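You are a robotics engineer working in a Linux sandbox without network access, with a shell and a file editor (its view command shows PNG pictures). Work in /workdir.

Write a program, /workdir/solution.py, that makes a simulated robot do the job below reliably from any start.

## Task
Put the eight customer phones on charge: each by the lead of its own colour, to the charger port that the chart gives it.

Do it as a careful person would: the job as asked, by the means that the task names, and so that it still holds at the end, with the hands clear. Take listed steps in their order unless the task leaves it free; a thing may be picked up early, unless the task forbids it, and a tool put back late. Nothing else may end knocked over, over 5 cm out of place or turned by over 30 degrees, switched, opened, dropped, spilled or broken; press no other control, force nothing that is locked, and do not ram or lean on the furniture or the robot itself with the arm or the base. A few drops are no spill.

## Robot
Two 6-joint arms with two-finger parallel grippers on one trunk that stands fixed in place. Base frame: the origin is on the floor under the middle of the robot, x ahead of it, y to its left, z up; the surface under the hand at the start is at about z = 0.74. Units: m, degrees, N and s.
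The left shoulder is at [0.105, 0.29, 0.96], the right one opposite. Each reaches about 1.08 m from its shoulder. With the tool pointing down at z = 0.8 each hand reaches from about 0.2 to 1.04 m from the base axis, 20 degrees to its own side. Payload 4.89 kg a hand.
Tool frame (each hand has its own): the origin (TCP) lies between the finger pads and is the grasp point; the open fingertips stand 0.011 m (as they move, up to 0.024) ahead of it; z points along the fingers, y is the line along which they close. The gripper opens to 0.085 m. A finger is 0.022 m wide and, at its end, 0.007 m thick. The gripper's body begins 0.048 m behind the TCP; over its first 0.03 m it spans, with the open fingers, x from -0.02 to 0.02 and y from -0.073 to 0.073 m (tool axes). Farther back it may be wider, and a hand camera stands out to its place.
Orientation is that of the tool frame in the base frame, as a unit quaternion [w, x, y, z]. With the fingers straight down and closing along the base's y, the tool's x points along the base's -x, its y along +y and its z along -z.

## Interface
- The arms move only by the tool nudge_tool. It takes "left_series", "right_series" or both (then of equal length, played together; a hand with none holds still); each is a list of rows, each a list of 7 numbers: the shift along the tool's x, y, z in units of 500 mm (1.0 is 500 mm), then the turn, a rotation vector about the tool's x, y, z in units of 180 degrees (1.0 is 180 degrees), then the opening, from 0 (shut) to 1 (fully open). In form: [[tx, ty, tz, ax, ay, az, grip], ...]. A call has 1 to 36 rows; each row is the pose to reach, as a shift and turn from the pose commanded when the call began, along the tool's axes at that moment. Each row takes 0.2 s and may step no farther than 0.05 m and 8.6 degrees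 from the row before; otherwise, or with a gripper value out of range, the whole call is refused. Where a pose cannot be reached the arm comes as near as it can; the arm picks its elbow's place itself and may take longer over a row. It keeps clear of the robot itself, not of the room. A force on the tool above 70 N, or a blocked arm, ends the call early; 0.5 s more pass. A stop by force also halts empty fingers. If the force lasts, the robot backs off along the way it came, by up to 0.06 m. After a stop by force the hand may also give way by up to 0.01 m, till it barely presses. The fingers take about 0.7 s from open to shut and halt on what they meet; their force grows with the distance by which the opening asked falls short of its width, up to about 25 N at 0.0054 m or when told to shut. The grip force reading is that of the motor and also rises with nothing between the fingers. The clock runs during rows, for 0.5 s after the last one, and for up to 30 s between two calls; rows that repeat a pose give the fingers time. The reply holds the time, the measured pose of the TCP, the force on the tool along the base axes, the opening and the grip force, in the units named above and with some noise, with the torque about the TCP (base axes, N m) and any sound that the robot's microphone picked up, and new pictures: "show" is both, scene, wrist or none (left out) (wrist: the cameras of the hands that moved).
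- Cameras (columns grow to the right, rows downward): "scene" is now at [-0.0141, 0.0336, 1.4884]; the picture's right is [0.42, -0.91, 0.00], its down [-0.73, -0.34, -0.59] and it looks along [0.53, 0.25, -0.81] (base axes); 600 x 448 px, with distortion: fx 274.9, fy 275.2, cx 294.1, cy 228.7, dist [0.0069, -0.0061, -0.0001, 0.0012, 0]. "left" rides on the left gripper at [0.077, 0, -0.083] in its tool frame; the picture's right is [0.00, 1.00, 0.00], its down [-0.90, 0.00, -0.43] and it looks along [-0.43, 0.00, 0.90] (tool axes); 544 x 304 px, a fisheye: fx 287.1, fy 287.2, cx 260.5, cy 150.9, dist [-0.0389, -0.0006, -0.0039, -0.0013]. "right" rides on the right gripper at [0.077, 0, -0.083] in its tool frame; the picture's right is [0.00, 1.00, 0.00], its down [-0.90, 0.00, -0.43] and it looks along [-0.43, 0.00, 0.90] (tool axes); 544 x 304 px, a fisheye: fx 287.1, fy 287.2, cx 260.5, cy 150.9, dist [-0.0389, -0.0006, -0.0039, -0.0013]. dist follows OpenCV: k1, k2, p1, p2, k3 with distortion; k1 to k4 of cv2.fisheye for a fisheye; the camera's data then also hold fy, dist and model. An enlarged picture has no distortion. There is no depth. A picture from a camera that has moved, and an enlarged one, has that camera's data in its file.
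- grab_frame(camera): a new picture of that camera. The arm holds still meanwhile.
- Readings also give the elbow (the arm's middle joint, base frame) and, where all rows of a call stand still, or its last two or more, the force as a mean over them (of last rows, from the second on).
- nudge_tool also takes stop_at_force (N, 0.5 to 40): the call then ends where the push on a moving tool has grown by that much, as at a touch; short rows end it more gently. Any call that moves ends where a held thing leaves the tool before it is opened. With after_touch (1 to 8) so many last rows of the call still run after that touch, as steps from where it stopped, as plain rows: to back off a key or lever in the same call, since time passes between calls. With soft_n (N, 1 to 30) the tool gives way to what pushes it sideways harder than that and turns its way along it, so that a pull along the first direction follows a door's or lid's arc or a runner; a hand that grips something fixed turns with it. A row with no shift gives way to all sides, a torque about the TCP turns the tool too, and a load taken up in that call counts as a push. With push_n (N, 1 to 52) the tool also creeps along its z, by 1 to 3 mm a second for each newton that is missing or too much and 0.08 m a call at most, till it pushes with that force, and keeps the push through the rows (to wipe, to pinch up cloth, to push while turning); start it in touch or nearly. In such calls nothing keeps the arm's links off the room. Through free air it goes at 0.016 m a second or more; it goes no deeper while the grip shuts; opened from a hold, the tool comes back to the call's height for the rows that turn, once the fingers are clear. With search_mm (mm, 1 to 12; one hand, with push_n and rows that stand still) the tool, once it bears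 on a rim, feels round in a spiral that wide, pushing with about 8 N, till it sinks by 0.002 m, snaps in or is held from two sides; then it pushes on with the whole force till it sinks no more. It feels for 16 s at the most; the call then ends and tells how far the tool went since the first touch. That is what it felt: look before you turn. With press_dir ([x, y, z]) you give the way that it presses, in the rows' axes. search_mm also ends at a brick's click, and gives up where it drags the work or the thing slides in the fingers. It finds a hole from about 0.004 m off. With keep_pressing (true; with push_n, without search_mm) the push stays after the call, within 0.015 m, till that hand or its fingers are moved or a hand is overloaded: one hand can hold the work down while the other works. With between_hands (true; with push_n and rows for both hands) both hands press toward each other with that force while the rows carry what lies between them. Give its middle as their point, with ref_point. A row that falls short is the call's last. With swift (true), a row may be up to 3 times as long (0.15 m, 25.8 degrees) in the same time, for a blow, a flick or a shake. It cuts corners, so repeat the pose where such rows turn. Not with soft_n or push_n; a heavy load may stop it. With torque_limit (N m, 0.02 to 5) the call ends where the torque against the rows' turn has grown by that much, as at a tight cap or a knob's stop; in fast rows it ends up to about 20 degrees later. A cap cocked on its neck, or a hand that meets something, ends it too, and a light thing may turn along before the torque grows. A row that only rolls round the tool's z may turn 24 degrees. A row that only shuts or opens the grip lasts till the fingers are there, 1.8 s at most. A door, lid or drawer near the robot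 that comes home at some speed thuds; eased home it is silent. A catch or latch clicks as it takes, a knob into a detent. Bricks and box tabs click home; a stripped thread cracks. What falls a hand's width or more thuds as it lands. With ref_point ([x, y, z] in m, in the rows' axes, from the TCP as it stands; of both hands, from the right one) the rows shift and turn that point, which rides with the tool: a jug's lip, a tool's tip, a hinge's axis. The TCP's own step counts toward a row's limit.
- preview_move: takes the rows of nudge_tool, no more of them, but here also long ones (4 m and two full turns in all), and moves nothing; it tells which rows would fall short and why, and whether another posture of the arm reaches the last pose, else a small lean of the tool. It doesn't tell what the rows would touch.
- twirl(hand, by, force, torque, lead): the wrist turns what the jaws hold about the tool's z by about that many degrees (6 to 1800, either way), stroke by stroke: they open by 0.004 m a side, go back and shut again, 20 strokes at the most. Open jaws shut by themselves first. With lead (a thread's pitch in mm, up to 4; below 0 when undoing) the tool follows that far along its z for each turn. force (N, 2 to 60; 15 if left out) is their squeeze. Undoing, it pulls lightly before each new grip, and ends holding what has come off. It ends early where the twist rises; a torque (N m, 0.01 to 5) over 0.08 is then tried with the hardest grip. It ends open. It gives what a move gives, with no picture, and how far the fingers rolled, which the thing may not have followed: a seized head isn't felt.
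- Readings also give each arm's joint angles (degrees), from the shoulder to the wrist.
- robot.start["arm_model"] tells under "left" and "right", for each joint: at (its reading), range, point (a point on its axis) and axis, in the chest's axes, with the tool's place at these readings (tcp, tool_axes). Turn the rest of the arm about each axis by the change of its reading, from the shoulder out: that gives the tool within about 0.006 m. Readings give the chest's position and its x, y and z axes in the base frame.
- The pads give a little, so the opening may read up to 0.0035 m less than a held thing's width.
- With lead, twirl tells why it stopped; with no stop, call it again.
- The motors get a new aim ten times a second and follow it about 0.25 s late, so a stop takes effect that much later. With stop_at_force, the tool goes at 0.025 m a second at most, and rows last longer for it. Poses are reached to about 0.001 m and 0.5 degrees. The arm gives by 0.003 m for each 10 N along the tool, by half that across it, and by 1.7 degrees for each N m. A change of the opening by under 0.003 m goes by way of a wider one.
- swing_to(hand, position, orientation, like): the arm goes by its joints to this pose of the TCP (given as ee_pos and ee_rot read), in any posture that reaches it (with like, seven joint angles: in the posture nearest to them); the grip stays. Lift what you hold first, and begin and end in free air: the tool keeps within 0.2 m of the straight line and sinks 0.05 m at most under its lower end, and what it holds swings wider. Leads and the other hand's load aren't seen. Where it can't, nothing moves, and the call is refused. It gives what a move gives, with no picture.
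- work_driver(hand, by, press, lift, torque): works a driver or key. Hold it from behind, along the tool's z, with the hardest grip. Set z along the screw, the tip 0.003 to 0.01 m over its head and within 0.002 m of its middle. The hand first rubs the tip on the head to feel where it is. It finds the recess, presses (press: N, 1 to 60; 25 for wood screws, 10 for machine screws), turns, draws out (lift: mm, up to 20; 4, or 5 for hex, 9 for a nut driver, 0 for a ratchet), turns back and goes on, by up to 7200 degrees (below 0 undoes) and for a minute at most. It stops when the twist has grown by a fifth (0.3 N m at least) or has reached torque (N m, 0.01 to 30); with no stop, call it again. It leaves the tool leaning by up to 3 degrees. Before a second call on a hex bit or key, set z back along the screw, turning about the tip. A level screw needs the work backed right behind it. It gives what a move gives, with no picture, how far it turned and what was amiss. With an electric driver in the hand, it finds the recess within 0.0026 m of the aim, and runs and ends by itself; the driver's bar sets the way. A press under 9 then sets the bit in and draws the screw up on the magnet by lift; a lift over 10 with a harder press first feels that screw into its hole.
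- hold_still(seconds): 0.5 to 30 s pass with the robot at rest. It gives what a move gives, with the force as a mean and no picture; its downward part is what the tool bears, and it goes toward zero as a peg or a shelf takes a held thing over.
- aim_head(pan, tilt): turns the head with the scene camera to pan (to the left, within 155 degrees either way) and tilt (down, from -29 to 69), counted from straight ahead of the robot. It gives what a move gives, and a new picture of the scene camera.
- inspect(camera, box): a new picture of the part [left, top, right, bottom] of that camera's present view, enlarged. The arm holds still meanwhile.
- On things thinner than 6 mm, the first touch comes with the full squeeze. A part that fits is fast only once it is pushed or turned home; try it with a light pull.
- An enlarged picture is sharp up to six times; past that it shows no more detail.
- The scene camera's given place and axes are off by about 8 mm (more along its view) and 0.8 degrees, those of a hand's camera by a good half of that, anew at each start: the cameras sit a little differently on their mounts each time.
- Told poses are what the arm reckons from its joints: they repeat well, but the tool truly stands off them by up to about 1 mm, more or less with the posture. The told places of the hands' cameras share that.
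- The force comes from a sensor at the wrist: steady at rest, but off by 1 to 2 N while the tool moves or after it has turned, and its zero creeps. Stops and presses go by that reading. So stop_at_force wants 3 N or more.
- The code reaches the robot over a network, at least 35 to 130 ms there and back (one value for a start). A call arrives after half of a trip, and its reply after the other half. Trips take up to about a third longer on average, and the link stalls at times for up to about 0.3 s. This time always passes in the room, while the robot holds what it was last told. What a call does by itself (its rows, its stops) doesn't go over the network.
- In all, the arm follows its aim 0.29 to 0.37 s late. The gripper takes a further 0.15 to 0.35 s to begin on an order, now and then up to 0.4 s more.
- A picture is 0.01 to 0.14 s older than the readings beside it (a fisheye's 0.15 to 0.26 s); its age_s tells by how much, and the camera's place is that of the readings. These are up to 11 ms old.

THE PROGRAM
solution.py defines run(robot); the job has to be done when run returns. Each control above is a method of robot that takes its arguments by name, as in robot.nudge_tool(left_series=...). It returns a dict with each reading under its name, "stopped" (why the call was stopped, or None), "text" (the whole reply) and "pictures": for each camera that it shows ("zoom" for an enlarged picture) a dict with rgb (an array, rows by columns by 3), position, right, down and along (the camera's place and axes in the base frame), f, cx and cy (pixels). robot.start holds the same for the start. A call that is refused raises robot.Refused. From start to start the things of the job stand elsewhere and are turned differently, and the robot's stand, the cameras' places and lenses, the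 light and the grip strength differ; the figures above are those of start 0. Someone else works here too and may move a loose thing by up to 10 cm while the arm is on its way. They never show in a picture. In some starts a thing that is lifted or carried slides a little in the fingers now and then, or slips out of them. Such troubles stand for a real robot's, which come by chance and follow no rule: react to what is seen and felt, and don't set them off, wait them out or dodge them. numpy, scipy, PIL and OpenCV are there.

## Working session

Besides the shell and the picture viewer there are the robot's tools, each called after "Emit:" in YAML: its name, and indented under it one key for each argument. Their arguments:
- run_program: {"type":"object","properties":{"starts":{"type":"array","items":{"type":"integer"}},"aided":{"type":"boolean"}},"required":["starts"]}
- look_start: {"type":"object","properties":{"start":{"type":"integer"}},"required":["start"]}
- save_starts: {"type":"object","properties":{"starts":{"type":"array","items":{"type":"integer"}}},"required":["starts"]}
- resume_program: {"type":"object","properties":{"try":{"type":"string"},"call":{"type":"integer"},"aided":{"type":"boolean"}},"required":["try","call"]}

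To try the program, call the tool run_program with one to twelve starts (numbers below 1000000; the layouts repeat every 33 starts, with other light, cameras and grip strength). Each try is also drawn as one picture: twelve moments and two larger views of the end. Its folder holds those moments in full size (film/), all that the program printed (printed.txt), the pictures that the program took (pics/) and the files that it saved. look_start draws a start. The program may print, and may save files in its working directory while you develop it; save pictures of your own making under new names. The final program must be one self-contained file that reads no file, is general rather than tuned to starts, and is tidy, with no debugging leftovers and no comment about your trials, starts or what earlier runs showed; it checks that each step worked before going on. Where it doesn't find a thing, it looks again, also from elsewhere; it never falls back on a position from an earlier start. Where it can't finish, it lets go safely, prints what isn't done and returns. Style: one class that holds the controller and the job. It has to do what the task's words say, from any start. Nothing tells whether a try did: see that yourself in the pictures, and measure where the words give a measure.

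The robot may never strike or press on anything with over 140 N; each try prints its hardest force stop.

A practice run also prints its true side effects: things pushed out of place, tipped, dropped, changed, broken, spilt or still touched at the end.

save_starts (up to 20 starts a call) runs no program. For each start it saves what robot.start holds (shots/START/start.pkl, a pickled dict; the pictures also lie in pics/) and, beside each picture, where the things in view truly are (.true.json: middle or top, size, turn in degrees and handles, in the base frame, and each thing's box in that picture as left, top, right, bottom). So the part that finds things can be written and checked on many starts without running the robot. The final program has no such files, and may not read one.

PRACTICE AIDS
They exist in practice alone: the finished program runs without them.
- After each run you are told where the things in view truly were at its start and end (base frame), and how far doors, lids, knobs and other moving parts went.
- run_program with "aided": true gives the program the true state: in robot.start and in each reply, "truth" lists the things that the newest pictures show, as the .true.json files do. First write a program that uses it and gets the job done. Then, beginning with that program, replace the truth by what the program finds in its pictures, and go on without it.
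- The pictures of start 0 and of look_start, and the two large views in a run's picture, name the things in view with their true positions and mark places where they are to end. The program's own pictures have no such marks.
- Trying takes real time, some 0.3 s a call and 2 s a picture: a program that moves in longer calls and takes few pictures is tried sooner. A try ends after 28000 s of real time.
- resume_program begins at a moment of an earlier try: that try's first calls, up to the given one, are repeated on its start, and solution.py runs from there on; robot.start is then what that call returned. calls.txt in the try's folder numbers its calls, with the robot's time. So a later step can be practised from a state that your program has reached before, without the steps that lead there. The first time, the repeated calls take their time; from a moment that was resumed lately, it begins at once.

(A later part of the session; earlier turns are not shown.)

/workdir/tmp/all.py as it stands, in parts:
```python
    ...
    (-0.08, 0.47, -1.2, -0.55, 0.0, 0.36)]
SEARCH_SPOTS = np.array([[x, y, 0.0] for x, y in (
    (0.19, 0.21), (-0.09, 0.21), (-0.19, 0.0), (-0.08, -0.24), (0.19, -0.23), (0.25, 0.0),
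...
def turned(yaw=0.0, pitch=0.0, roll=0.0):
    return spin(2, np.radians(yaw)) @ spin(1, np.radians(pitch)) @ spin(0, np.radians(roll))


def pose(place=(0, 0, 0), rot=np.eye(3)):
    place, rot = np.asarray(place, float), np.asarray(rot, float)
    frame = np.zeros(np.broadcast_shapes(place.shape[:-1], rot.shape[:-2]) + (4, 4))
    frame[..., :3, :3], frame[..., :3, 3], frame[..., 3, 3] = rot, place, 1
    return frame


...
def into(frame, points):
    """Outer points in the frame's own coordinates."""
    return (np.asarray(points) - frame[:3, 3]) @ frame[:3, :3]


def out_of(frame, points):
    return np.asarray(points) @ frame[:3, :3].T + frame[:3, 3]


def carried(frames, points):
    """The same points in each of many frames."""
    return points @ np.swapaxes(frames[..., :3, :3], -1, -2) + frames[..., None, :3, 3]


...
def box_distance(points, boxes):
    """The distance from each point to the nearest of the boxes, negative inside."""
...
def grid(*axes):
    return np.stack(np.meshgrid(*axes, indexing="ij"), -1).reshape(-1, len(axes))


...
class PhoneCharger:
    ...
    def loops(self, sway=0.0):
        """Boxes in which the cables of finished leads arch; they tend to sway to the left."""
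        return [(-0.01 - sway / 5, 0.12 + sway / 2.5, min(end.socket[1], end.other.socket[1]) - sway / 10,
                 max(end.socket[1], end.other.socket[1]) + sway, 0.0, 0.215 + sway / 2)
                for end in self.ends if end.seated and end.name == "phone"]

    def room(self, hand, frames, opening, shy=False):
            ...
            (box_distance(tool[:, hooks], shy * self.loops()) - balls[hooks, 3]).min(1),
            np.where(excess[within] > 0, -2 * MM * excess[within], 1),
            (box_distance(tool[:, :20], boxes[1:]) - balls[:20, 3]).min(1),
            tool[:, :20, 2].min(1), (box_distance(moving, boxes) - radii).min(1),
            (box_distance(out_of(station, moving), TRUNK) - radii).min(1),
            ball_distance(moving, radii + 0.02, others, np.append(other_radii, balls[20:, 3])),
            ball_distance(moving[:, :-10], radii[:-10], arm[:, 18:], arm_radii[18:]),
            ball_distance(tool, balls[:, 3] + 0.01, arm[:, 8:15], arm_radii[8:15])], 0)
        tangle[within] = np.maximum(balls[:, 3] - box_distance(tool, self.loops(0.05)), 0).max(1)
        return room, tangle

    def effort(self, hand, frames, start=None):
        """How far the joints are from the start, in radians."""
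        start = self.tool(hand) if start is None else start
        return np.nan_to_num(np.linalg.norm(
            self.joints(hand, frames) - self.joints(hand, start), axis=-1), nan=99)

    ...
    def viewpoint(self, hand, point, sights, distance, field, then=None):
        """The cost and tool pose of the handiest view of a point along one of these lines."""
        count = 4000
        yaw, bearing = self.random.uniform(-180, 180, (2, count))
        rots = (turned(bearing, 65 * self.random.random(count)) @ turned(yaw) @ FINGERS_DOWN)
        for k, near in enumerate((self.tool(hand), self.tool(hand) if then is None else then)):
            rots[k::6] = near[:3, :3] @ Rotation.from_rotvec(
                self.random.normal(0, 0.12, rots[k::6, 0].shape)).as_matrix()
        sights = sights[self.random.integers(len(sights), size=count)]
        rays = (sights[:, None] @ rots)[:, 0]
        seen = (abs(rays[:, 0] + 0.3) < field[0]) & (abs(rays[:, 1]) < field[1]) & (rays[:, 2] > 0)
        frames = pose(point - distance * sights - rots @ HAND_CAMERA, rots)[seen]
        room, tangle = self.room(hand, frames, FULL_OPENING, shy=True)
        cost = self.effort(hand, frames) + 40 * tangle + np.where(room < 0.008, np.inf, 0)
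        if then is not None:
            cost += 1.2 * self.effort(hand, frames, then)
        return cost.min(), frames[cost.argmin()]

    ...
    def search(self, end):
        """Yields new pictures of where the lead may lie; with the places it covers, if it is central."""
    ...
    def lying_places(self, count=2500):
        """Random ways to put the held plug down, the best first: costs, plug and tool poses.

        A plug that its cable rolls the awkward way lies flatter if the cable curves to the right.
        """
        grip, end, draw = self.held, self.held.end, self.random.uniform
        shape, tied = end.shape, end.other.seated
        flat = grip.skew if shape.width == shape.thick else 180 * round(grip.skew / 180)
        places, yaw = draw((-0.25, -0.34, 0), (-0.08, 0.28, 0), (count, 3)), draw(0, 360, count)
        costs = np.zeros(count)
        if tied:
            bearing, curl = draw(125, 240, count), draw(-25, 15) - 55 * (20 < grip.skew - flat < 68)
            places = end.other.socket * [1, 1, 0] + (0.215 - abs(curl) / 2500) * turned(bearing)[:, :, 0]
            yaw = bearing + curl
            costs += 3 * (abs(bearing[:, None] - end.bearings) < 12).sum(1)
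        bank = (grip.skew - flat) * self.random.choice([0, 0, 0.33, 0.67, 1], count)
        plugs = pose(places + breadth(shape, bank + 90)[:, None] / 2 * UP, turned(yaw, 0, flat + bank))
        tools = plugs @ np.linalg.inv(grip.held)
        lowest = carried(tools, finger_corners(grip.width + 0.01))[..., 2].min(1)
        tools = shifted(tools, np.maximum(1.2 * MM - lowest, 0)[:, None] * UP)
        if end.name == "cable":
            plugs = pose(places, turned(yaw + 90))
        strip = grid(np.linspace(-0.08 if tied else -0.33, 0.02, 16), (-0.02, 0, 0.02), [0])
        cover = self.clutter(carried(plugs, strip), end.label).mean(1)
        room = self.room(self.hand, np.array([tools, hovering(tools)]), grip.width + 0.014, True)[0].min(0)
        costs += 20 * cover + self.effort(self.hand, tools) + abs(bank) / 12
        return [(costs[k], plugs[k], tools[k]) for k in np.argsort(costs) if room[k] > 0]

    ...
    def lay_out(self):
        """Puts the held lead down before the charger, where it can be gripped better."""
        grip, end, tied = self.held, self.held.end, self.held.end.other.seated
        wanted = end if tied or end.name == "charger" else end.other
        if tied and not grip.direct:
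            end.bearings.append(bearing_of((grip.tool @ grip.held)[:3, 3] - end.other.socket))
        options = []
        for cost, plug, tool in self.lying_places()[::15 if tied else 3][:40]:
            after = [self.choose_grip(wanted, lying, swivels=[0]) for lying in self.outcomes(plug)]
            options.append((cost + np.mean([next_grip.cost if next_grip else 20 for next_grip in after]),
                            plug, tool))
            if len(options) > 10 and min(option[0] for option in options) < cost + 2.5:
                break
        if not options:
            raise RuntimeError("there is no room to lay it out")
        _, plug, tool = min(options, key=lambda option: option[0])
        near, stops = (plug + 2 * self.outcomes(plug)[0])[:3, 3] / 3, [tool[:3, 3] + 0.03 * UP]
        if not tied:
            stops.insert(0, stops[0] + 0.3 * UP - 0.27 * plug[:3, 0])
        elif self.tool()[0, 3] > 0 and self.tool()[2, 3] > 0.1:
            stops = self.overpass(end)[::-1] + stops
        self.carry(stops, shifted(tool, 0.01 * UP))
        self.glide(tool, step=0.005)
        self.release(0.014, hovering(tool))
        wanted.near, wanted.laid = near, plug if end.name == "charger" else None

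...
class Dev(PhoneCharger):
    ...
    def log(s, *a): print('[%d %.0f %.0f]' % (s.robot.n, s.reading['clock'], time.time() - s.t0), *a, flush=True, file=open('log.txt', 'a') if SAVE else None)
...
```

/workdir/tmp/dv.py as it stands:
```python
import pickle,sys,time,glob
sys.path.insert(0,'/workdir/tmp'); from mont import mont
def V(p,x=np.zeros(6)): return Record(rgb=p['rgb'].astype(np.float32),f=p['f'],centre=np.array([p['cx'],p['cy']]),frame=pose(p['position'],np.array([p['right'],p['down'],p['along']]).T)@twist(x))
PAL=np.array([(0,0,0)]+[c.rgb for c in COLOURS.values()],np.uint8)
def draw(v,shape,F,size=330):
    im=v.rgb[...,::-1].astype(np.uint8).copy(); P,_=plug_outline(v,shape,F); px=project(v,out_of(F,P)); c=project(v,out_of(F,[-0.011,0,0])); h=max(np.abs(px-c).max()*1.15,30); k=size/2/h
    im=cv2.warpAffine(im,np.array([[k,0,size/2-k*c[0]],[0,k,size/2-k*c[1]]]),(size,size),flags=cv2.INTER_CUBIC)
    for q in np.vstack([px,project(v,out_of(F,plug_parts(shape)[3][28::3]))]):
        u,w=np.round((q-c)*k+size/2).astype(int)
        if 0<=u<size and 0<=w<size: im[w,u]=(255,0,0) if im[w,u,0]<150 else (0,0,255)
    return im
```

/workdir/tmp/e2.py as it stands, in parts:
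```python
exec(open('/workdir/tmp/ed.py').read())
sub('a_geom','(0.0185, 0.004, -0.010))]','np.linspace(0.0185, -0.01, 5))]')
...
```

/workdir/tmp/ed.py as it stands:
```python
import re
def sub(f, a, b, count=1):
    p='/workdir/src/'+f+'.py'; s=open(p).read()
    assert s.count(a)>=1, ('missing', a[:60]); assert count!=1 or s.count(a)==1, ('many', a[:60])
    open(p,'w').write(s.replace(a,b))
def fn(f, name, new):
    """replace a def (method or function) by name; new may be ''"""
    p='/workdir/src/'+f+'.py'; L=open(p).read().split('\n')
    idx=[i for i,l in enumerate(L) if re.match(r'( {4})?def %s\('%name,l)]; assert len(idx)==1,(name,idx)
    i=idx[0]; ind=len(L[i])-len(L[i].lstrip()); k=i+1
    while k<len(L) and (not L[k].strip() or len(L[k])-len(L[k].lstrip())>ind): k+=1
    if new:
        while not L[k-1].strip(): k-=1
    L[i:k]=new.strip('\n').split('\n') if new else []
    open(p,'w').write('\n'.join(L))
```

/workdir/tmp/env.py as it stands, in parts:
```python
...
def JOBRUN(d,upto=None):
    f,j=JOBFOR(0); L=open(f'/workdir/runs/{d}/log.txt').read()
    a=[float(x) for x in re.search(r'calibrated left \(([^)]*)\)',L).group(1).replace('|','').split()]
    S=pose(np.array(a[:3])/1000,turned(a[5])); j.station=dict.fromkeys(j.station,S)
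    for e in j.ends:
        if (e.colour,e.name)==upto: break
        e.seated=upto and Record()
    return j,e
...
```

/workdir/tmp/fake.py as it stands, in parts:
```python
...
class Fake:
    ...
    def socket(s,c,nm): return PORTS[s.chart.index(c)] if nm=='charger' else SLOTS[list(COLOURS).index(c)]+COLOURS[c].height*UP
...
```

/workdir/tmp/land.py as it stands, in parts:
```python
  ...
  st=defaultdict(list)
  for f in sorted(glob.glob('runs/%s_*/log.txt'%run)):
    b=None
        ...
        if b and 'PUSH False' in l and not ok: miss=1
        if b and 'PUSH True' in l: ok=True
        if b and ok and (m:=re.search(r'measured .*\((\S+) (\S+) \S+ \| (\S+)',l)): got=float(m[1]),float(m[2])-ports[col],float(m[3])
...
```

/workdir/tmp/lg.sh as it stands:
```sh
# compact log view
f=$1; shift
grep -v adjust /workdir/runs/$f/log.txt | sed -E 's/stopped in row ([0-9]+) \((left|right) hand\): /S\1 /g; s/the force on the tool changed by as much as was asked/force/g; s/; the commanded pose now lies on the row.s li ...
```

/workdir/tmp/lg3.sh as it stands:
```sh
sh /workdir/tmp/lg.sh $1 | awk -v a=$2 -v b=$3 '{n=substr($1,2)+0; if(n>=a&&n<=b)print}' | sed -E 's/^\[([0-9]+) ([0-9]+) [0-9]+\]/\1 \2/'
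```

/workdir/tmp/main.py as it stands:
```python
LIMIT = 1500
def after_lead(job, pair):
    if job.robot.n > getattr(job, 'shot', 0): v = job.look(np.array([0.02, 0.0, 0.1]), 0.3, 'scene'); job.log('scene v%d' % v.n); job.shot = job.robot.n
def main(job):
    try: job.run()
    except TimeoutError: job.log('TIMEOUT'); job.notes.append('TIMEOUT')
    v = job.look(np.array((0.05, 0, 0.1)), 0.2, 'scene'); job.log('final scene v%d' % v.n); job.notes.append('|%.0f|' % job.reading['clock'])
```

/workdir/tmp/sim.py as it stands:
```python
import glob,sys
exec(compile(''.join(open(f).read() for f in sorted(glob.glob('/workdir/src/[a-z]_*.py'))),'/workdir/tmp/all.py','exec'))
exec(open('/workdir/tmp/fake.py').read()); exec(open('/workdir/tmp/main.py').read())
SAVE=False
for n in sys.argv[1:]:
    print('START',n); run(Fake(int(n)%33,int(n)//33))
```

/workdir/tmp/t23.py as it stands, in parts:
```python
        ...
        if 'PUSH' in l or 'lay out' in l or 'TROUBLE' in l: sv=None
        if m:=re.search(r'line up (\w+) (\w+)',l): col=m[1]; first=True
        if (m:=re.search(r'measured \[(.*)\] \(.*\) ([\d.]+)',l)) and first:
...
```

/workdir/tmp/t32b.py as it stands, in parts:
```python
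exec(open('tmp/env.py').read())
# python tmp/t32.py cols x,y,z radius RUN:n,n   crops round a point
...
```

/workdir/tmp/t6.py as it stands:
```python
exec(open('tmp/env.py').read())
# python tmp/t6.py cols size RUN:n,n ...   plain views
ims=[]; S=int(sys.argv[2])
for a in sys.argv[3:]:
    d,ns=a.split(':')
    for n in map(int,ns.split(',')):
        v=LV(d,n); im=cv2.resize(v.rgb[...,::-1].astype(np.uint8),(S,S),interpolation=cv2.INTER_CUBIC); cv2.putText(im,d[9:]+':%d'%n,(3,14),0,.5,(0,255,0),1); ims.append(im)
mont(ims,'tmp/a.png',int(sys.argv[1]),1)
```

```bash
cd /workdir && python tmp/t6.py 6 320 018_start183:95,96,105,106,107,110,111,113,114,117,118,121 018_start246:42,43,76,77,101,102,129,130 018_start240:56,57 018_start244:67,68; sh tmp/lg3.sh 018_start183 414 428 | cut -c1-170
```

```text
414 783 mv l 2 (-116.2 16.1 27.8 | -111 25 1) err [-0.7 -0.1 0.5] F [-4.2 6. 5.8] w 12.7 
414 783 RELEASE (-107.8 36.0 5.8 | 68 -0 0)
415 784 mv l 1 (-116.2 16.1 27.8 | -111 25 1) err [0. 0. 0.] F [-3.8 6.3 5.8] w 26.8 
416 786 mv l 3 (-121.4 4.3 74.5 | -111 25 2) err [-0.2 0.4 0.2] F [-3.5 6.2 4.9] w 26.8 
417 788 mv l 8 (-205.7 -197.5 302.0 | -126 14 9) err [-0.7 1.3 0.4] F [-3.6 6.1 5.3] w 85.1 
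418 788 survey [-0.19 -0.16 0. ] 105
418 788 spotted v105 w17 0.95(-213.1 -72.0 5.0 | -8 0 90)
418 788 spotted v105 w13 0.98(-213.6 -72.0 5.0 | -8 0 90) 0.77(-215.4 -70.8 5.0 | -4 0 90)
418 788 line up pink phone (-213.6 -72.0 5.0 | -8 0 90)
419 791 mv l 11 (-263.8 -135.0 100.0 | 168 5 6) err [ 0.6 -0.6 -0.6] F [-3.1 6.5 5.8] w 31.5 
421 793 mv l 3 (-231.6 -69.2 75.1 | 172 5 -0) err [-0.7 0.3 0.6] F [-3.8 6.1 5.6] w 21.7 
422 793 measured [106, 107] (-212.6 -73.0 5.6 | -6 6 86) 0.80
422 793 measured [106, 107] (-213.1 -72.5 2.8 | -6 7 95) 0.50
422 793 GRIP phone left direct 0 slope 85 side 1 width 8 open 22 crowd 0.00 flaw 0.0 skew 86 sw 0 cost 7.1
423 795 mv l 2 (-224.1 -71.9 39.6 | 174 -1 -0) err [ 1.2 -0.3 -0.4] F [-2.9 6.5 5.7] w 21.7 
424 797 mv l 4 (-225.6 -71.1 24.5 | 174 -1 -0) err [-0.3 0.5 0.5] F [-3.2 6.1 5.7] w 21.7 
425 798 mv l 1 (-225.6 -71.2 24.5 | 174 -1 -0) err [-0.3 0.4 0.5] F [-3. 6.5 6.1] w 8.4 
425 798 lay out
426 802 mv l 3 (-225.7 -71.3 75.1 | 174 -1 -0) err [-0.9 0. 0.6] F [-3.1 6.1 5.5] w 8.4 
427 809 mv l 33 (-133.6 190.3 35.5 | -115 5 2) err [ 1.3 -0. -0.4] F [-2.9 5.7 5.4] w 8.4 
428 810 mv l 2 (-134.6 189.6 25.9 | -115 5 2) err [ 0.3 -0.7 0. ] F [-3.3 5.4 5.7] w 8.4 
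428 810 RELEASE (-127.7 202.7 9.1 | 65 0 86)
```

View /workdir/tmp/a.png

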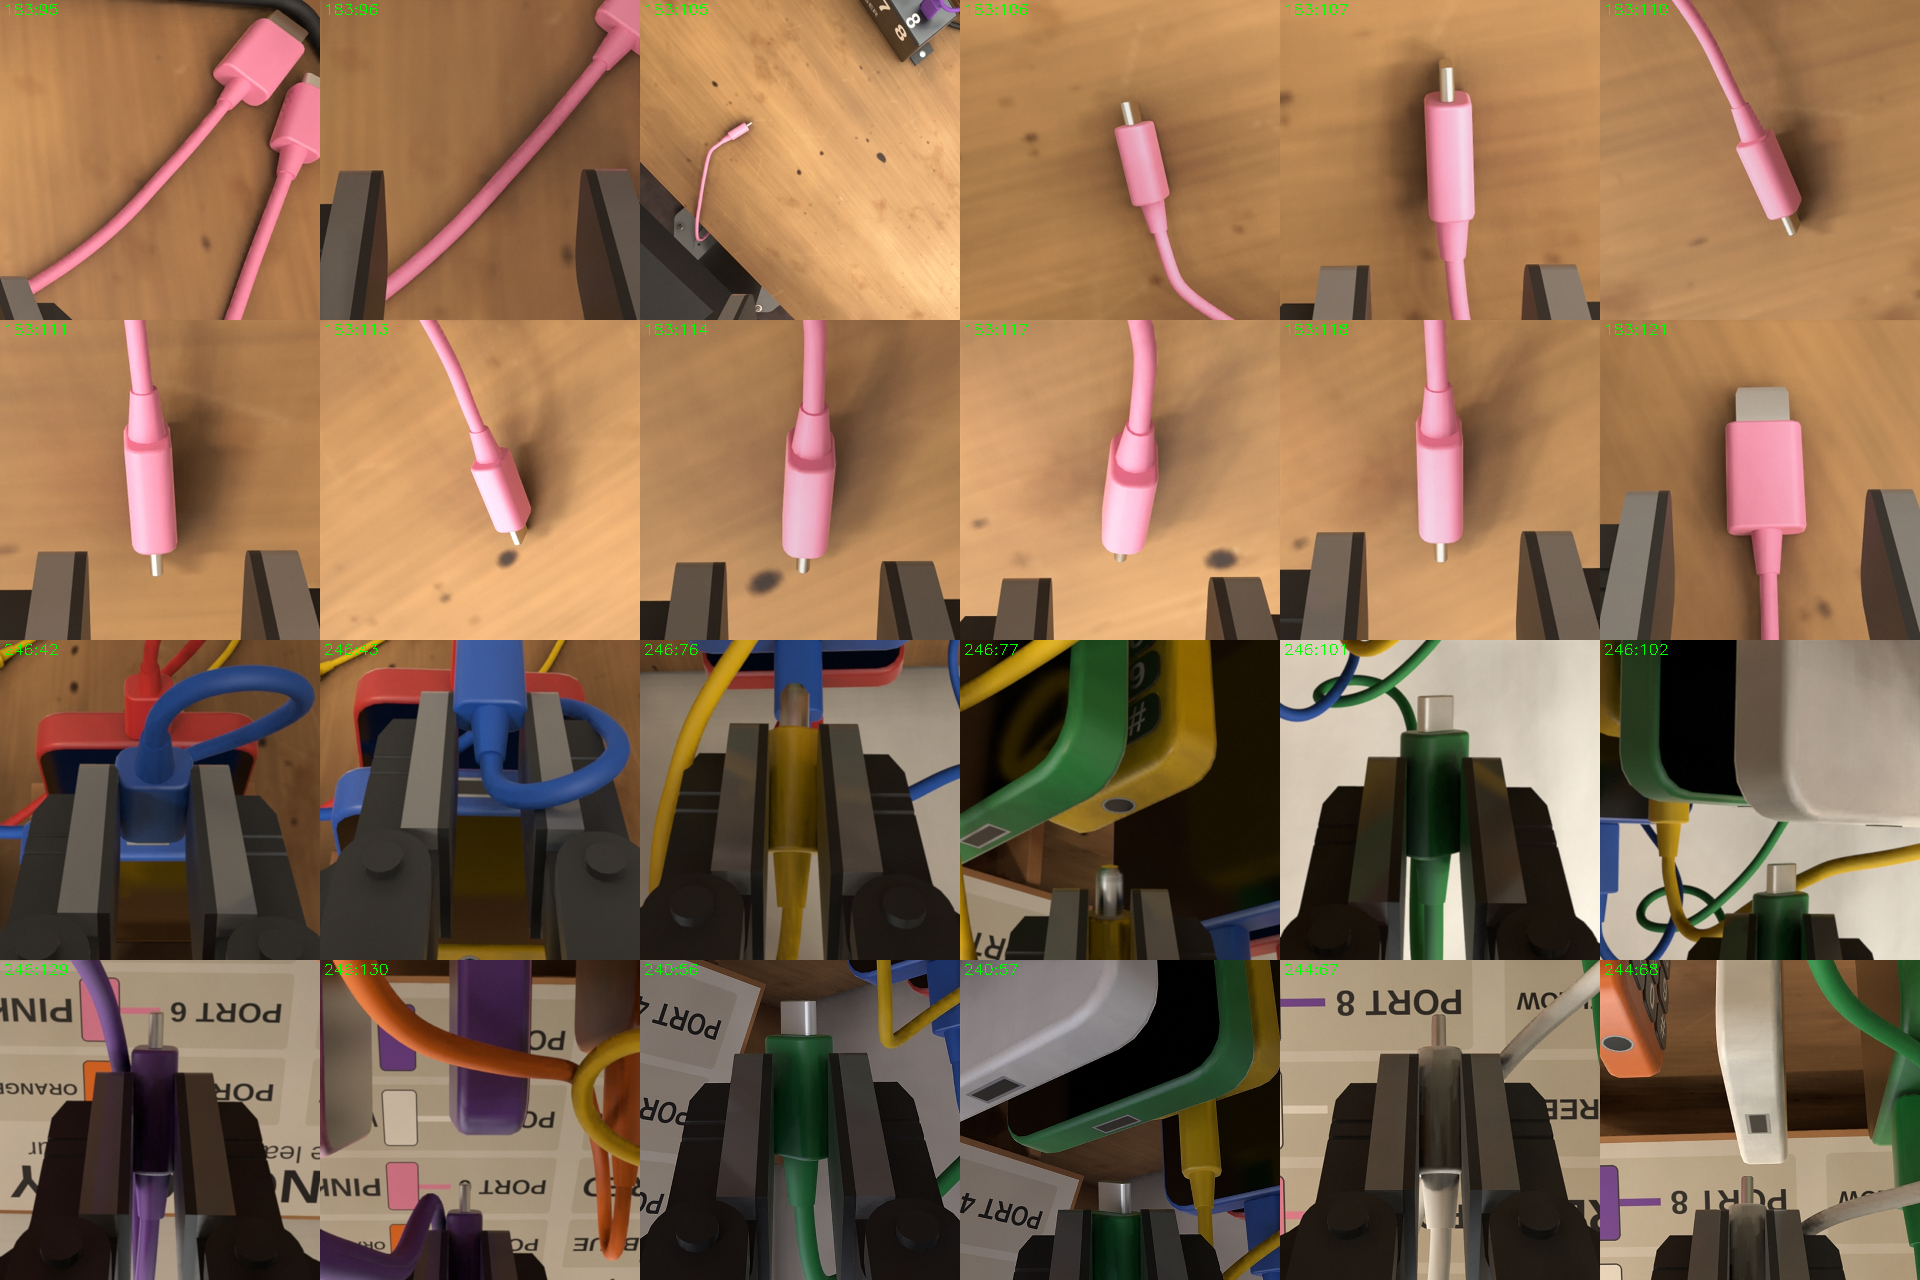

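```bash
cd /workdir && python tmp/t6.py 3 560 018_start183:105,108,109,112,115,119; sh tmp/lg3.sh 018_start183 408 414 | cut -c1-170
```

```text
408 765 mv l 4 (235.6 -204.1 42.0 | -119 25 -0) err [ 0.1 -0.6 -0.2] F [-3.5 6.2 5.9] w 21.3 
409 766 mv l 4 (236.3 -204.6 28.7 | -119 25 0) err [ 0.8 -1.1 2.5] F [-3.6 4.7 11. ] w 20.7 
410 767 mv l 1 (236.0 -204.0 26.0 | -119 25 0) err [-0.3 0.6 -2.7] F [-3.5 5.8 6.9] w 12.7 
410 767 lay out
411 771 mv l 3 (229.6 -215.4 72.9 | -119 25 0) err [ 0.1 0.3 -0.2] F [-3.8 6. 5.6] w 12.7 
413 782 mv l 48 (-115.8 15.9 37.7 | -111 25 1) err [-0.3 -0.3 0.4] F [-3.5 5.7 5.9] w 12.7 
414 783 mv l 2 (-116.2 16.1 27.8 | -111 25 1) err [-0.7 -0.1 0.5] F [-4.2 6. 5.8] w 12.7 
414 783 RELEASE (-107.8 36.0 5.8 | 68 -0 0)
```

View /workdir/tmp/a.png

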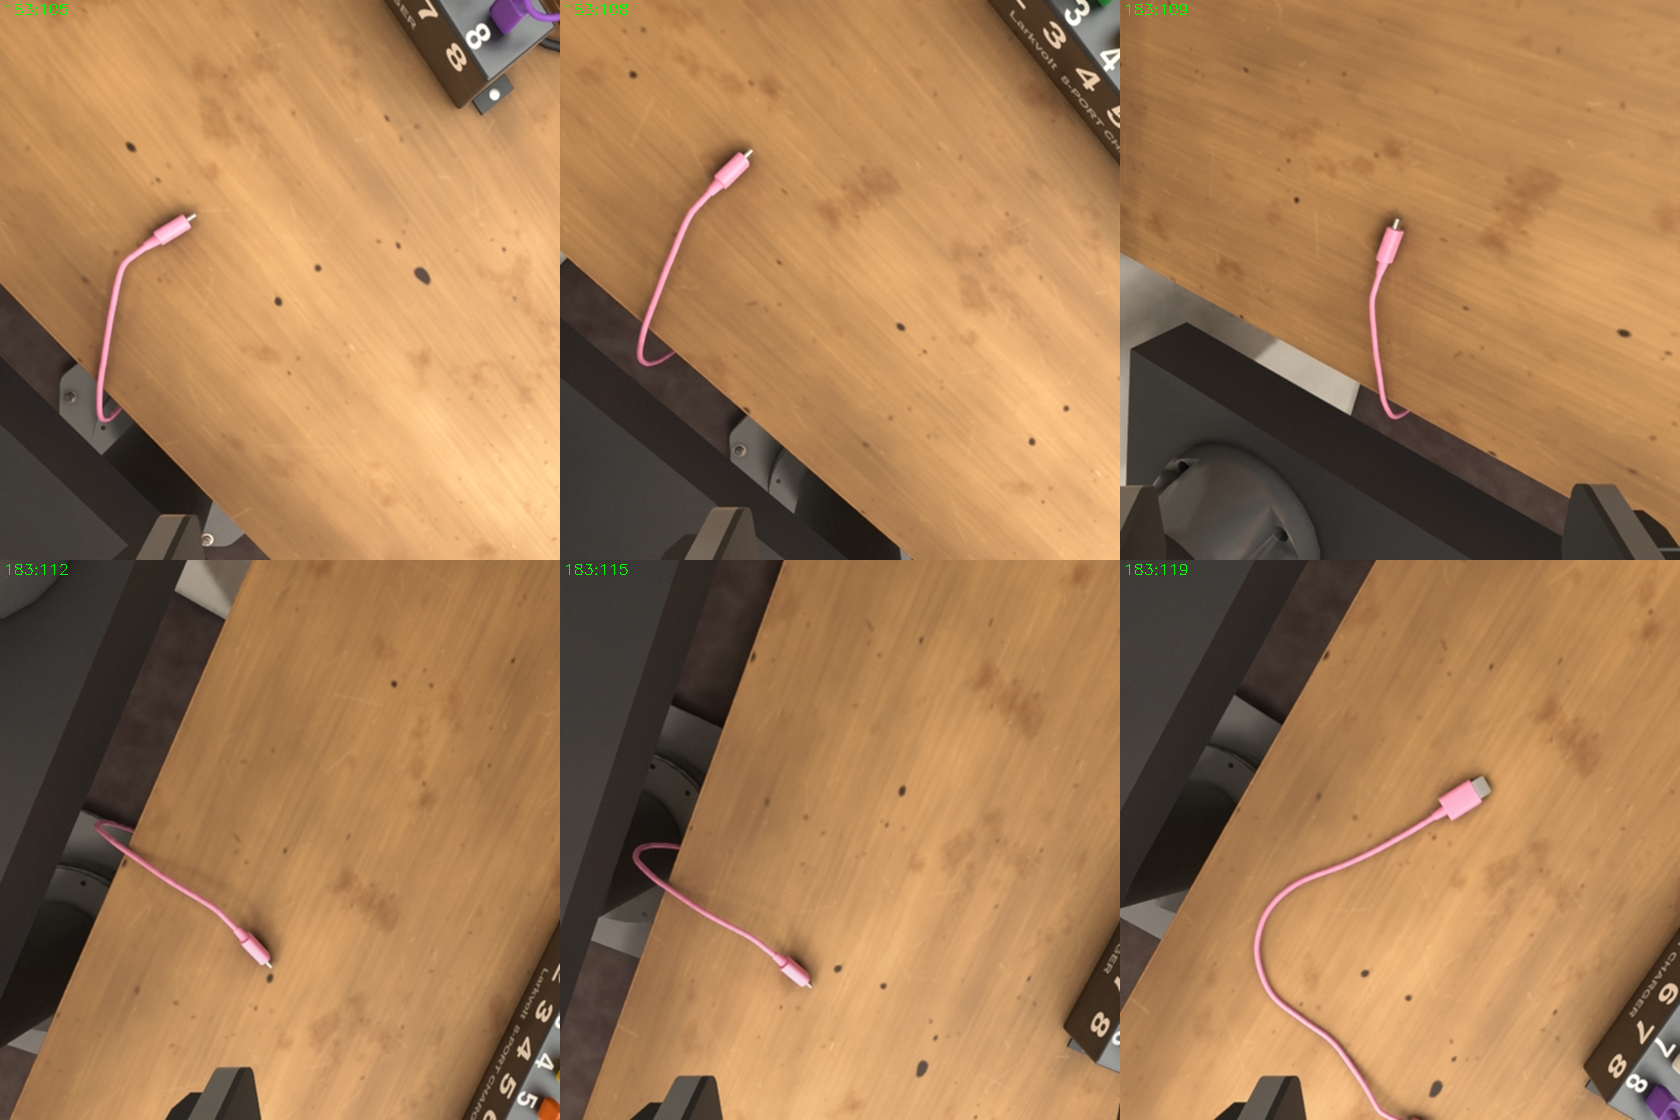

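```bash
cd /workdir && cat > tmp/slide.py <<'E'
exec(open('tmp/env.py').read())
rows=[]
def nums(t): return [float(x) for x in t.replace('|','').split()]
for run in sys.argv[1:]:
  for d in sorted(glob.glob('runs/%s_*'%run)):
    L=open(d+'/log.txt').read().split('\n'); seated=set(); M=None
    for i,l in enumerate(L):
        if m:=re.search(r'line up (\w+) (\w+)',l): col,nm=m[1],m[2]
        if 'GRIP cable' in l: nm='cable'
        if 'PUSH True' in l: seated.add(col)
        if l.endswith('lay out') and col not in seated and nm!='cable':
            rel=None; got=None
            for k in L[i+1:i+60]:
                if 'TROUBLE' in k or 'GRIP' in k and 'None' not in k: break
                if rel is None and (m:=re.search(r'(?:RELEASE|line up \w+ charger) \(([^)]*)\)',k)): rel=nums(m[1])
                if m:=re.search(r'line up (\w+) (\w+)',k): n2=m[2]
                if rel and (m:=re.search(r'measured \[.*\] \(([^)]*)\) ([\d.]+)',k)) and float(m[2])>.58: got=nums(m[1]); break
            if rel and got:
                F=pose(rel[:3],turned(rel[3])); rows.append((d[5:],col,nm,n2,rel[0],rel[1],rel[3],out_of(F,[-280,0,0])[0],*into(F,got[:3])[:2]))
same=[r for r in rows if r[2]==r[3]]
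print(len(rows),'touch-down x hist',np.histogram([r[7] for r in same],range(-300,101,25))[0])
for r in rows:
    if np.hypot(*r[-2:])>35: print(*r[:4],*['%.0f'%x for x in r[4:]])
E
python tmp/slide.py 015 017 018
```

```text
201 touch-down x hist [ 0  3 12 13 22 20 12 16 20 27 11  7  7  2  2  1]
015_start137 purple phone charger -102 16 110 -6 -343 24
015_start154 white phone charger -136 -115 78 -195 -279 15
015_start156 blue phone charger -126 -103 -78 -185 -304 -51
015_start157 blue phone charger -236 -206 -83 -270 -349 -5
015_start160 red phone charger -96 10 -107 -14 -289 14
015_start162 red phone charger -95 -12 -70 -191 -237 41
015_start163 purple phone charger -89 -221 59 -234 -343 42
015_start164 yellow phone phone -134 -141 -69 -234 -88 -60
015_start164 yellow phone phone -118 -122 -68 -223 -106 -51
015_start164 yellow phone charger -120 -64 -65 -238 -348 -2
017_start179 blue phone charger -81 -6 -58 -229 -349 -41
017_start183 blue phone charger -123 -88 -77 -186 -371 2
017_start183 orange phone charger -250 -129 144 -23 -78 -23
017_start183 orange phone charger -95 99 66 -209 -321 55
017_start193 orange phone charger -130 2 116 -7 -155 -30
018_start183 blue phone charger -94 -74 -87 -108 -341 -41
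018_start183 pink phone phone -108 36 68 -213 -140 56
018_start183 pink phone phone -128 203 65 -246 -99 38
018_start183 pink phone phone -87 -104 -55 -247 -157 -52
018_start183 pink phone phone -120 -258 -61 -256 -131 -43
018_start183 pink phone charger -96 -237 -58 -245 -257 34
018_start223 yellow phone charger -91 -164 -85 -115 -308 17
018_start234 orange charger charger -227 97 -148 10 -32 23
018_start244 white phone charger -244 73 128 -72 -310 53
018_start246 yellow phone charger -136 20 -88 -145 -304 91
018_start257 pink charger charger -231 -211 -112 -126 -31 -17
018_start260 red phone charger -114 -112 -68 -219 -352 63
```

```bash
cd /workdir && sh tmp/lg3.sh 018_start257 383 398 | cut -c1-190; sh tmp/lg3.sh 018_start234 158 166 | cut -c1-170; grep -c "pop" runs/01[578]_*/log.txt | grep -v ":1$"; python tmp/t6.py 3 500 018_start257:96,97,112
```

```text
383 785 measured [94, 95] (-155.9 -221.4 4.9 | -170 18 -37) 0.89
383 785 GRIP phone right direct 1 slope 42 side 1 width 12 open 26 crowd 0.00 flaw 0.0 skew -37 sw 0 cost 1.0
384 788 mv r 4 (-136.1 -218.0 44.5 | 11 30 0) err [-0.1 -0.2 -0. ] F [-2.1 0.2 -0.8] w 26.4 
385 789 mv r 4 (-136.2 -218.0 28.5 | 11 30 0) err [-0.2 -0.2 -0. ] F [-1.7 -0.2 0.1] w 26.4 
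386 791 mv r 1 (-136.2 -218.0 28.6 | 11 30 0) err [-0.2 -0.2 0.1] F [-2.1 -0.1 -0.3] w 11.1 
387 792 mv r 3 (-120.7 -215.7 73.5 | 11 30 0) err [-0.4 -0.4 -0.7] F [-1.9 -0.3 -1.3] w 11.1 
388 797 mv r 18 (91.1 -105.5 216.6 | 47 -42 -0) err [0.4 0.1 0.2] F [1.1 3.9 1.8] w 11.1 
389 797 hold v96 (-0.6 0.1 -0.0 | -3.8 -0.8 0.0) 0.79 0.80 n25
390 799 mv r 5 (98.7 -96.3 175.7 | 43 -43 1) err [0.6 0.2 0.4] F [2. 3.8 1.9] w 11.1 
391 803 mv r 14 (98.1 -96.7 166.2 | 43 -43 1) err [ 0.2 -0.4 7.5] F [-2.4 -0.4 13.2] w 10.8 heard: snap
391 803 PUSH True calls 2 (-0.3 0.3 -0.1 | -0.1 0.5 0.6)
392 804 mv r 1 (98.1 -96.9 166.2 | 43 -43 1) err [ 0.2 -0.6 7.5] F [-1.1 0.2 -0.2] w 18.9 
393 806 mv r 2 (78.9 -114.2 188.0 | 43 -43 1) err [ 0.5 1.5 -7.3] F [-0.5 -0.1 -0.5] w 18.9 
394 807 mv r 3 (33.1 -143.8 246.6 | 48 -42 -10) err [ 0.2 -0.1 0.2] F [ 0. -0.3 -0.6] w 18.9 
394 807 DONE purple
395 807 scene v97
395 807 ===== pink
395 807 spotted v80 w17 0.93(182.1 -184.4 5.0 | 98 0 0) 0.91(229.1 -181.4 5.0 | 93 0 90) 0.50(183.2 -222.4 5.0 | -103 0 90)
395 807 spotted v80 w13 0.96(229.2 -181.5 5.0 | 93 0 -0) 0.71(180.0 -185.9 5.0 | 102 0 -0) 0.49(183.5 -221.5 5.0 | -104 0 90)
395 807 spotted v77 w17 0.97(191.6 -184.7 5.0 | 93 0 0) 0.96(229.7 -181.8 5.0 | 91 0 90) 0.48(189.9 -224.1 5.0 | -107 0 90)
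395 807 spotted v77 w13 0.98(229.6 -182.9 5.0 | 92 0 0) 0.73(193.8 -185.9 5.0 | 89 0 -0) 0.50(189.9 -223.6 5.0 | -108 0 90)
395 807 line up pink charger (191.6 -184.7 5.0 | 93 0 0)
396 811 mv r 13 (-106.7 -563.7 460.9 | -0 0 0) err [1.5 0.3 1.8] F [-2.7 -2.8 -3.5] w 18.9 
397 816 mv l 19 (94.5 -243.3 67.9 | -89 44 -9) err [ 0.9 -1. 1.2] F [2.5 3.7 3.6] w 41.1 heard: pop, pop
158 310 measured [41, 42] (-156.8 10.2 8.9 | 114 0 86) 0.95
158 310 GRIP charger left direct 1 slope 42 side 1 width 10 open 24 crowd 0.00 flaw 0.0 skew 86 sw 0 cost 4.5
159 312 mv l 2 (-145.1 -14.9 40.4 | -65 48 0) err [0.2 0. 0.1] F [1.2 1.1 1.7] w 23.6 
160 314 mv l 4 (-144.9 -15.2 24.0 | -65 48 0) err [ 0.4 -0.3 -0.3] F [2. 0.8 2.2] w 23.6 
161 316 mv l 1 (-144.9 -15.3 24.1 | -65 48 0) err [ 0.4 -0.4 -0.2] F [1.8 0.7 2.5] w 9.2 
161 316 landing 190
162 317 mv l 3 (-135.0 -37.0 63.4 | -65 48 0) err [ 0. -0. -0.1] F [0.8 2.2 1.3] w 9.2 
162 317 TROUBLE RuntimeError: no free way for the arm
162 317 lay out
164 331 mv l 42 (-190.7 -44.0 34.9 | -40 48 3) err [-0.1 0.5 -0.7] F [1.3 0.5 1.6] w 8.8 
165 333 mv l 2 (-190.4 -45.0 25.8 | -40 48 3) err [ 0.2 -0.5 0.2] F [1.8 0.9 1.5] w 8.8 
166 334 mv l 1 (-190.4 -45.0 25.9 | -40 48 3) err [ 0.2 -0.5 0.3] F [1.8 0.8 1.7] w 24.0 
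runs/015_start132/log.txt:2
runs/015_start157/log.txt:5
runs/015_start160/log.txt:2
runs/015_start163/log.txt:2
runs/017_start176/log.txt:4
runs/017_start183/log.txt:2
runs/017_start193/log.txt:3
runs/018_start257/log.txt:4
```

View /workdir/tmp/a.png

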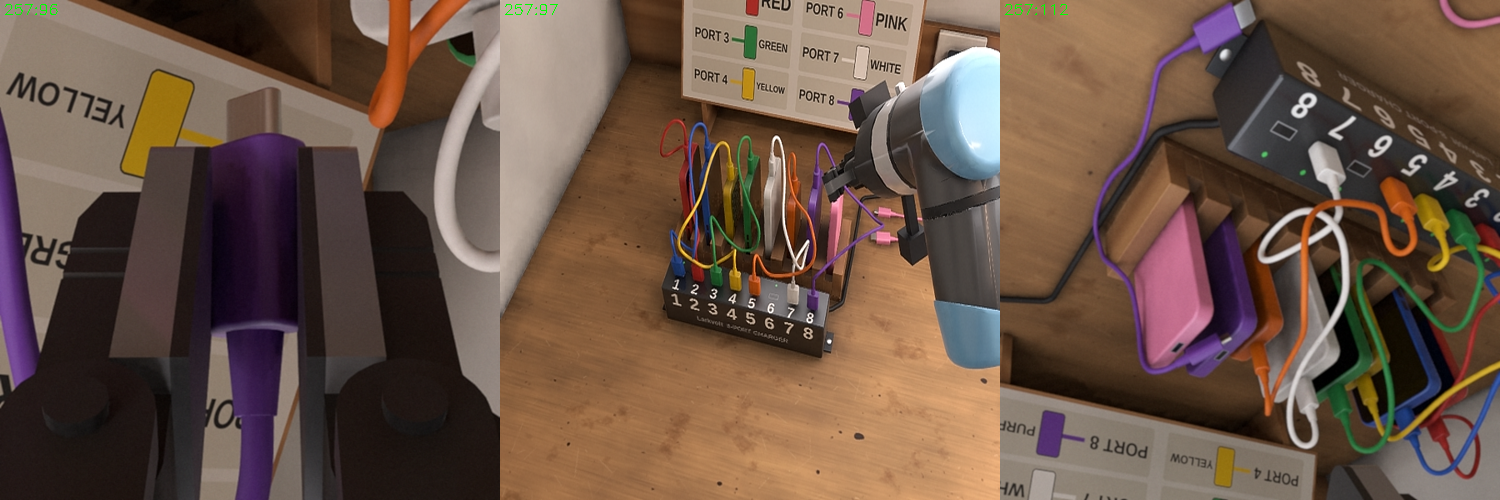

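```bash
cd /workdir && cat > tmp/e.py <<'E'
exec(open('/workdir/tmp/ed.py').read())
fn('e_main','loops','''    def loops(self, sway=0):
        """The box, if any, in which the cables of finished leads arch."""
        across = [either.socket[1] for end in self.ends if end.seated and end.name == "phone"
                  for either in (end, end.other)]
        return [np.add((-0.01, 0.12, min(across), max(across), 0, 0.215), sway)] if across else []
''')
sub('e_main','''        tangle[within] = np.maximum(balls[:, 3] - box_distance(tool, self.loops(0.05)), 0).max(1)
''','''        for chance, sway in SWAYS:
            depths = balls[:, 3] - box_distance(tool, self.loops(sway))
            tangle[within] += chance * np.maximum(depths, 0).max(1)
''')
sub('a_geom','''SEARCH_SPOTS = ''','''# How likely the arches of plugged cables are to sway so far out of their box.
SWAYS = ((0.8, (-0.01, 0.02, -0.005, 0.05, 0.0, 0.025)),
         (0.4, (-0.03, 0.08, -0.09, 0.09, 0.0, 0.025)))
SEARCH_SPOTS = ''')
sub('e_main','cost = self.effort(hand, frames) + 40 * tangle +','cost = self.effort(hand, frames) + 80 * tangle +')
sub('e_main','''        strip = grid(''','''        if not tied:
            outward = -0.16 - carried(plugs, np.array([[-0.28, 0, 0]]))[:, 0, 0]
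            costs += (50 if end.name == "charger" else 200) * np.maximum(outward, 0)
        strip = grid(''')
sub('e_main','''        A plug that its cable rolls the awkward way lies flatter if the cable curves to the right.
''','''        A plug that its cable rolls the awkward way lies flatter if the cable curves to the right.
        A dangling end has to touch down well away from the desk's edge.
''')
E
python tmp/e.py; grep -l "heard.*pop" runs/01[578]_*/log.txt; grep "PUSH\|calibrated\|socket v" runs/018_start246/log.txt | cut -d' ' -f1,4- | cut -c1-100;  sh tmp/lg3.sh 018_start246 310 330 | cut -c1-170
```

```text
runs/015_start157/log.txt
runs/015_start160/log.txt
runs/015_start163/log.txt
runs/017_start193/log.txt
runs/018_start257/log.txt
[14 calibrated right (529.1 253.1 741.8 | 0.0 0.0 -0.3) (3.5 1.0 -6.8 | -0.1 -0.8 0.1)
[25 calibrated left (528.4 252.4 740.7 | 0.0 0.0 0.1) (-2.9 0.1 2.5 | -0.3 -0.4 -0.4)
[75 PUSH False calls 5 (-19.9 -1.7 3.5 | -0.4 -0.3 -0.1)
[82 PUSH True calls 3 (-0.0 -0.4 0.1 | 0.1 0.7 0.3)
[99 PUSH True calls 2 (-1.1 0.2 -0.5 | 0.1 0.6 0.0)
[144 PUSH True calls 3 (0.4 -0.5 -1.5 | -0.1 0.6 0.2)
[174 PUSH False calls 15 (-20.0 0.1 2.0 | -1.4 7.2 -1.5)
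[178 socket v44 None
[209 PUSH True calls 2 (-0.0 1.3 -0.3 | 0.0 0.8 0.4)
[282 PUSH True calls 3 (0.1 -0.6 -0.2 | -0.5 1.0 -0.5)
[324 PUSH False calls 13 (-22.8 1.4 -1.0 | 0.4 0.9 -0.1)
[328 socket v78 [1.5 1.1 0. ]
[348 PUSH True calls 2 (-1.2 -0.1 -0.9 | -0.2 0.8 0.1)
[378 PUSH True calls 3 (0.9 0.1 -1.1 | 0.0 0.6 -0.0)
[435 PUSH False calls 11 (-19.7 -1.3 4.5 | 0.4 0.2 0.2)
[439 socket v103 None
[446 PUSH True calls 6 (-0.4 -1.1 -1.4 | 2.1 3.0 -1.7)
[464 PUSH True calls 3 (-0.1 -0.7 -0.5 | -0.6 0.8 0.3)
[481 PUSH True calls 2 (-0.7 0.6 0.1 | -0.3 0.8 1.0)
[499 PUSH True calls 3 (-0.2 -0.6 -0.4 | -0.2 0.5 -0.0)
[516 PUSH True calls 2 (-0.6 0.7 0.9 | -0.1 -0.2 0.5)
[536 PUSH True calls 3 (-0.2 -0.1 -0.6 | 0.0 0.7 0.2)
[562 PUSH False calls 11 (-20.4 -0.1 -2.0 | -3.7 -0.3 -0.3)
[566 socket v131 None
[573 PUSH True calls 6 (-2.7 3.1 -0.7 | -1.1 0.0 -1.6)
[595 PUSH True calls 3 (-0.0 -0.4 -1.1 | -0.3 0.9 -0.1)
[612 PUSH True calls 2 (-0.5 -0.3 0.9 | -0.1 -0.2 -0.6)
310 607 hold v76 (0.0 0.0 -1.8 | -0.2 -1.6 -0.1) 0.57 0.84 n21
311 610 mv l 8 (84.2 30.7 216.5 | 43 -36 -1) err [-0.5 0.2 -0.1] F [ 0. -1.3 -0.3] w 10.1 
312 612 mv l 6 (94.0 38.8 160.2 | 43 -36 -1) err [ 0.2 0.5 -0.4] F [-1.1 -1.6 0.1] w 10.1 
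313 615 mv l 15 (95.1 38.7 157.4 | 43 -37 -2) err [ 1. 0.4 15.8] F [0.9 0.4 1.2] w 9.4 S13 force
314 619 mv l 17 (93.3 40.6 157.4 | 42 -36 -0) err [-0.8 0.5 15.8] F [0.4 0. 2.1] w 9.4 S14 force
315 622 mv l 18 (94.8 36.4 156.7 | 42 -36 -1) err [ 0.7 -0.1 15.1] F [0.3 0.8 1.7] w 9.4 S16 force
316 626 mv l 13 (97.0 36.9 152.1 | 43 -37 -2) err [ 2.2 0.5 14.4] F [0.6 0.4 1.4] w 9.0 S13 force
317 627 mv l 4 (94.5 38.6 158.9 | 43 -36 -1) err [ 0.4 0.3 -0.2] F [ 0.3 -0.1 -0.5] w 9.0 
318 636 mv l 3 (94.7 37.5 147.8 | 42 -37 -1) err [ 0.6 -0.8 -11.3] F [0.3 0. 1.7] w 9.4 went: [0.0003, -0.0007, -0.0001] S3 sank
319 639 mv l 13 (94.6 37.6 147.3 | 43 -37 -1) err [-0.1 0.1 18.5] F [0. 0.2 4.3] w 9.4 S12 force
320 640 mv l 6 (94.4 38.2 148.1 | 43 -37 -1) err [-0.2 -7.4 0.8] F [ 0.9 -1.1 3.3] w 9.4 S5 force
321 642 mv l 6 (94.9 40.2 159.5 | 42 -37 -1) err [ 0.5 0.5 -1.6] F [ 0.2 0. -0.2] w 9.4 
322 644 mv l 7 (94.3 29.1 159.0 | 42 -37 -2) err [-0.3 -0.5 -0.3] F [-0.4 1.7 0.3] w 9.4 
323 646 mv l 6 (94.0 27.4 172.0 | 42 -37 -2) err [-0.3 -0.2 -0. ] F [-0.4 0.2 -0.7] w 9.4 
324 648 mv l 3 (94.7 37.2 171.6 | 42 -37 -1) err [ 0.1 -0.4 0.3] F [-0.2 0.3 0.3] w 9.4 
324 648 PUSH False calls 13 (-22.8 1.4 -1.0 | 0.4 0.9 -0.1)
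325 648 miss v77
326 652 mv l 18 (93.7 38.1 159.6 | 42 -36 -1) err [-0.1 -0.2 -0. ] F [-0.1 0.3 0. ] w 9.4 
327 654 mv l 5 (84.7 30.1 216.3 | 42 -36 -1) err [-0. -0.4 -0.3] F [ 0.3 0.4 -0.7] w 9.4 
328 654 socket v78 [1.5 1.1 0. ]
329 654 hold v79 (0.0 0.0 0.0 | -0.0 -0.0 -0.0) 0.39 0.54 n21
329 654 TROUBLE RuntimeError: its plug did not go into the socket
329 654 lay out
330 664 mv l 19 (-180.8 21.8 36.6 | -29 54 -1) err [-0.1 1.1 1.1] F [-2.2 0.6 1.7] w 9.4 
```

```bash
cd /workdir && grep -h -B2 "heard.*pop" runs/015_start16[03]/log.txt runs/017_start193/log.txt | cut -c1-190; for n in 8 3; do (python tmp/sim.py $n > tmp/o$n.txt; tail -1 tmp/o$n.txt | cut -c1-200) & done; wait; for n in 15 26; do (python tmp/sim.py $n > tmp/o$n.txt; tail -1 tmp/o$n.txt | cut -c1-200) & done; wait; grep -c "lay out" tmp/o.txt tmp/o8.txt tmp/o3.txt tmp/o15.txt tmp/o26.txt
```

```text
[82 143 195]   mv l 5 (-20.0 74.3 88.5 | 2 -44 -1) err [0.1 0.4 0.3] F [0.3 0.1 0.8] w 22.9 
[83 145 197]   mv l 1 (-19.9 74.0 87.5 | 2 -44 -1) err [ 0.2  0.1 -0.7] F [0.8 0.1 0.7] w 16.7 
[84 147 200]   mv l 6 (-19.3 74.4 111.4 | 2 -44 -1) err [ 0.6  0.4 -0.3] F [ 0.9  0.7 -0.4] w 16.7 heard: pop
--
[157 283 404]   mv l 6 (-17.3 105.7 88.4 | -0 -44 0) err [-0.3  0.9 -0.6] F [-0.3  0.3  0.8] w 22.4 
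[158 284 406]   mv l 1 (-17.3 105.4 88.5 | -0 -44 0) err [-0.  -0.3  0.1] F [ 0.4 -2.4  0.5] w 17.3 
[159 286 409]   mv l 6 (-17.1 105.3 112.1 | -0 -44 0) err [ 0.2 -0.1 -0.1] F [-0.4 -0.8 -0.5] w 17.3 heard: pop
--
[292 532 1046]   mv l 5 (-17.9 45.0 89.1 | -0 -45 -0) err [-0.3  0.3  1.1] F [-5.5  0.7  8. ] w 22.7 
[293 533 1050]   mv l 1 (-17.4 45.1 88.9 | -0 -45 -0) err [ 0.5  0.1 -0.2] F [-2.1  0.   7.3] w 16.9 
[294 535 1057]   mv l 6 (-16.6 45.3 109.8 | -0 -45 -0) err [ 0.8  0.2 -1. ] F [-1.5  0.6  3.5] w 16.9 heard: pop
--
[451 828 1589]   mv l 6 (-19.4 -14.5 87.4 | 179 44 -1) err [0.3 0.9 0.4] F [ 0.2  0.2 -0.1] w 22.7 
[452 830 1591]   mv l 1 (-19.5 -14.9 87.5 | 179 44 -1) err [-0.1 -0.4  0.1] F [ 0.4 -2.6  0.4] w 17.3 
[453 832 1594]   mv l 7 (-19.9 -15.2 111.6 | 179 44 -1) err [-0.4 -0.3 -0.2] F [ 0.3  0.2 -0.8] w 17.3 heard: pop
[416 698 75] END seated 16 pics 110 real 75 lay:reph lay:grph lay:orph lay:piph |698|
[482 817 90] END seated 16 pics 130 real 90 lay:reph lay:grph lay:orph lay:puph MISS:piph T:its_plug_did_not lay:piph |817|
[484 823 82] END seated 16 pics 125 real 82 T:there_is_no_room T:there_is_no_room T:there_is_no_room T:there_is_no_room lay:blph lay:yeph lay:grph lay:piph |823|
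[540 870 84] END seated 16 pics 146 real 84 CABLE:rech T:the_fingers_did_not CABLE:rech T:the_fingers_did_not CABLE:rech T:the_fingers_did_not CABLE:rech T:the_fingers_did_not CABLE:rech T:the_fingers
tmp/o.txt:7
tmp/o8.txt:7
tmp/o3.txt:10
tmp/o15.txt:7
tmp/o26.txt:13
```

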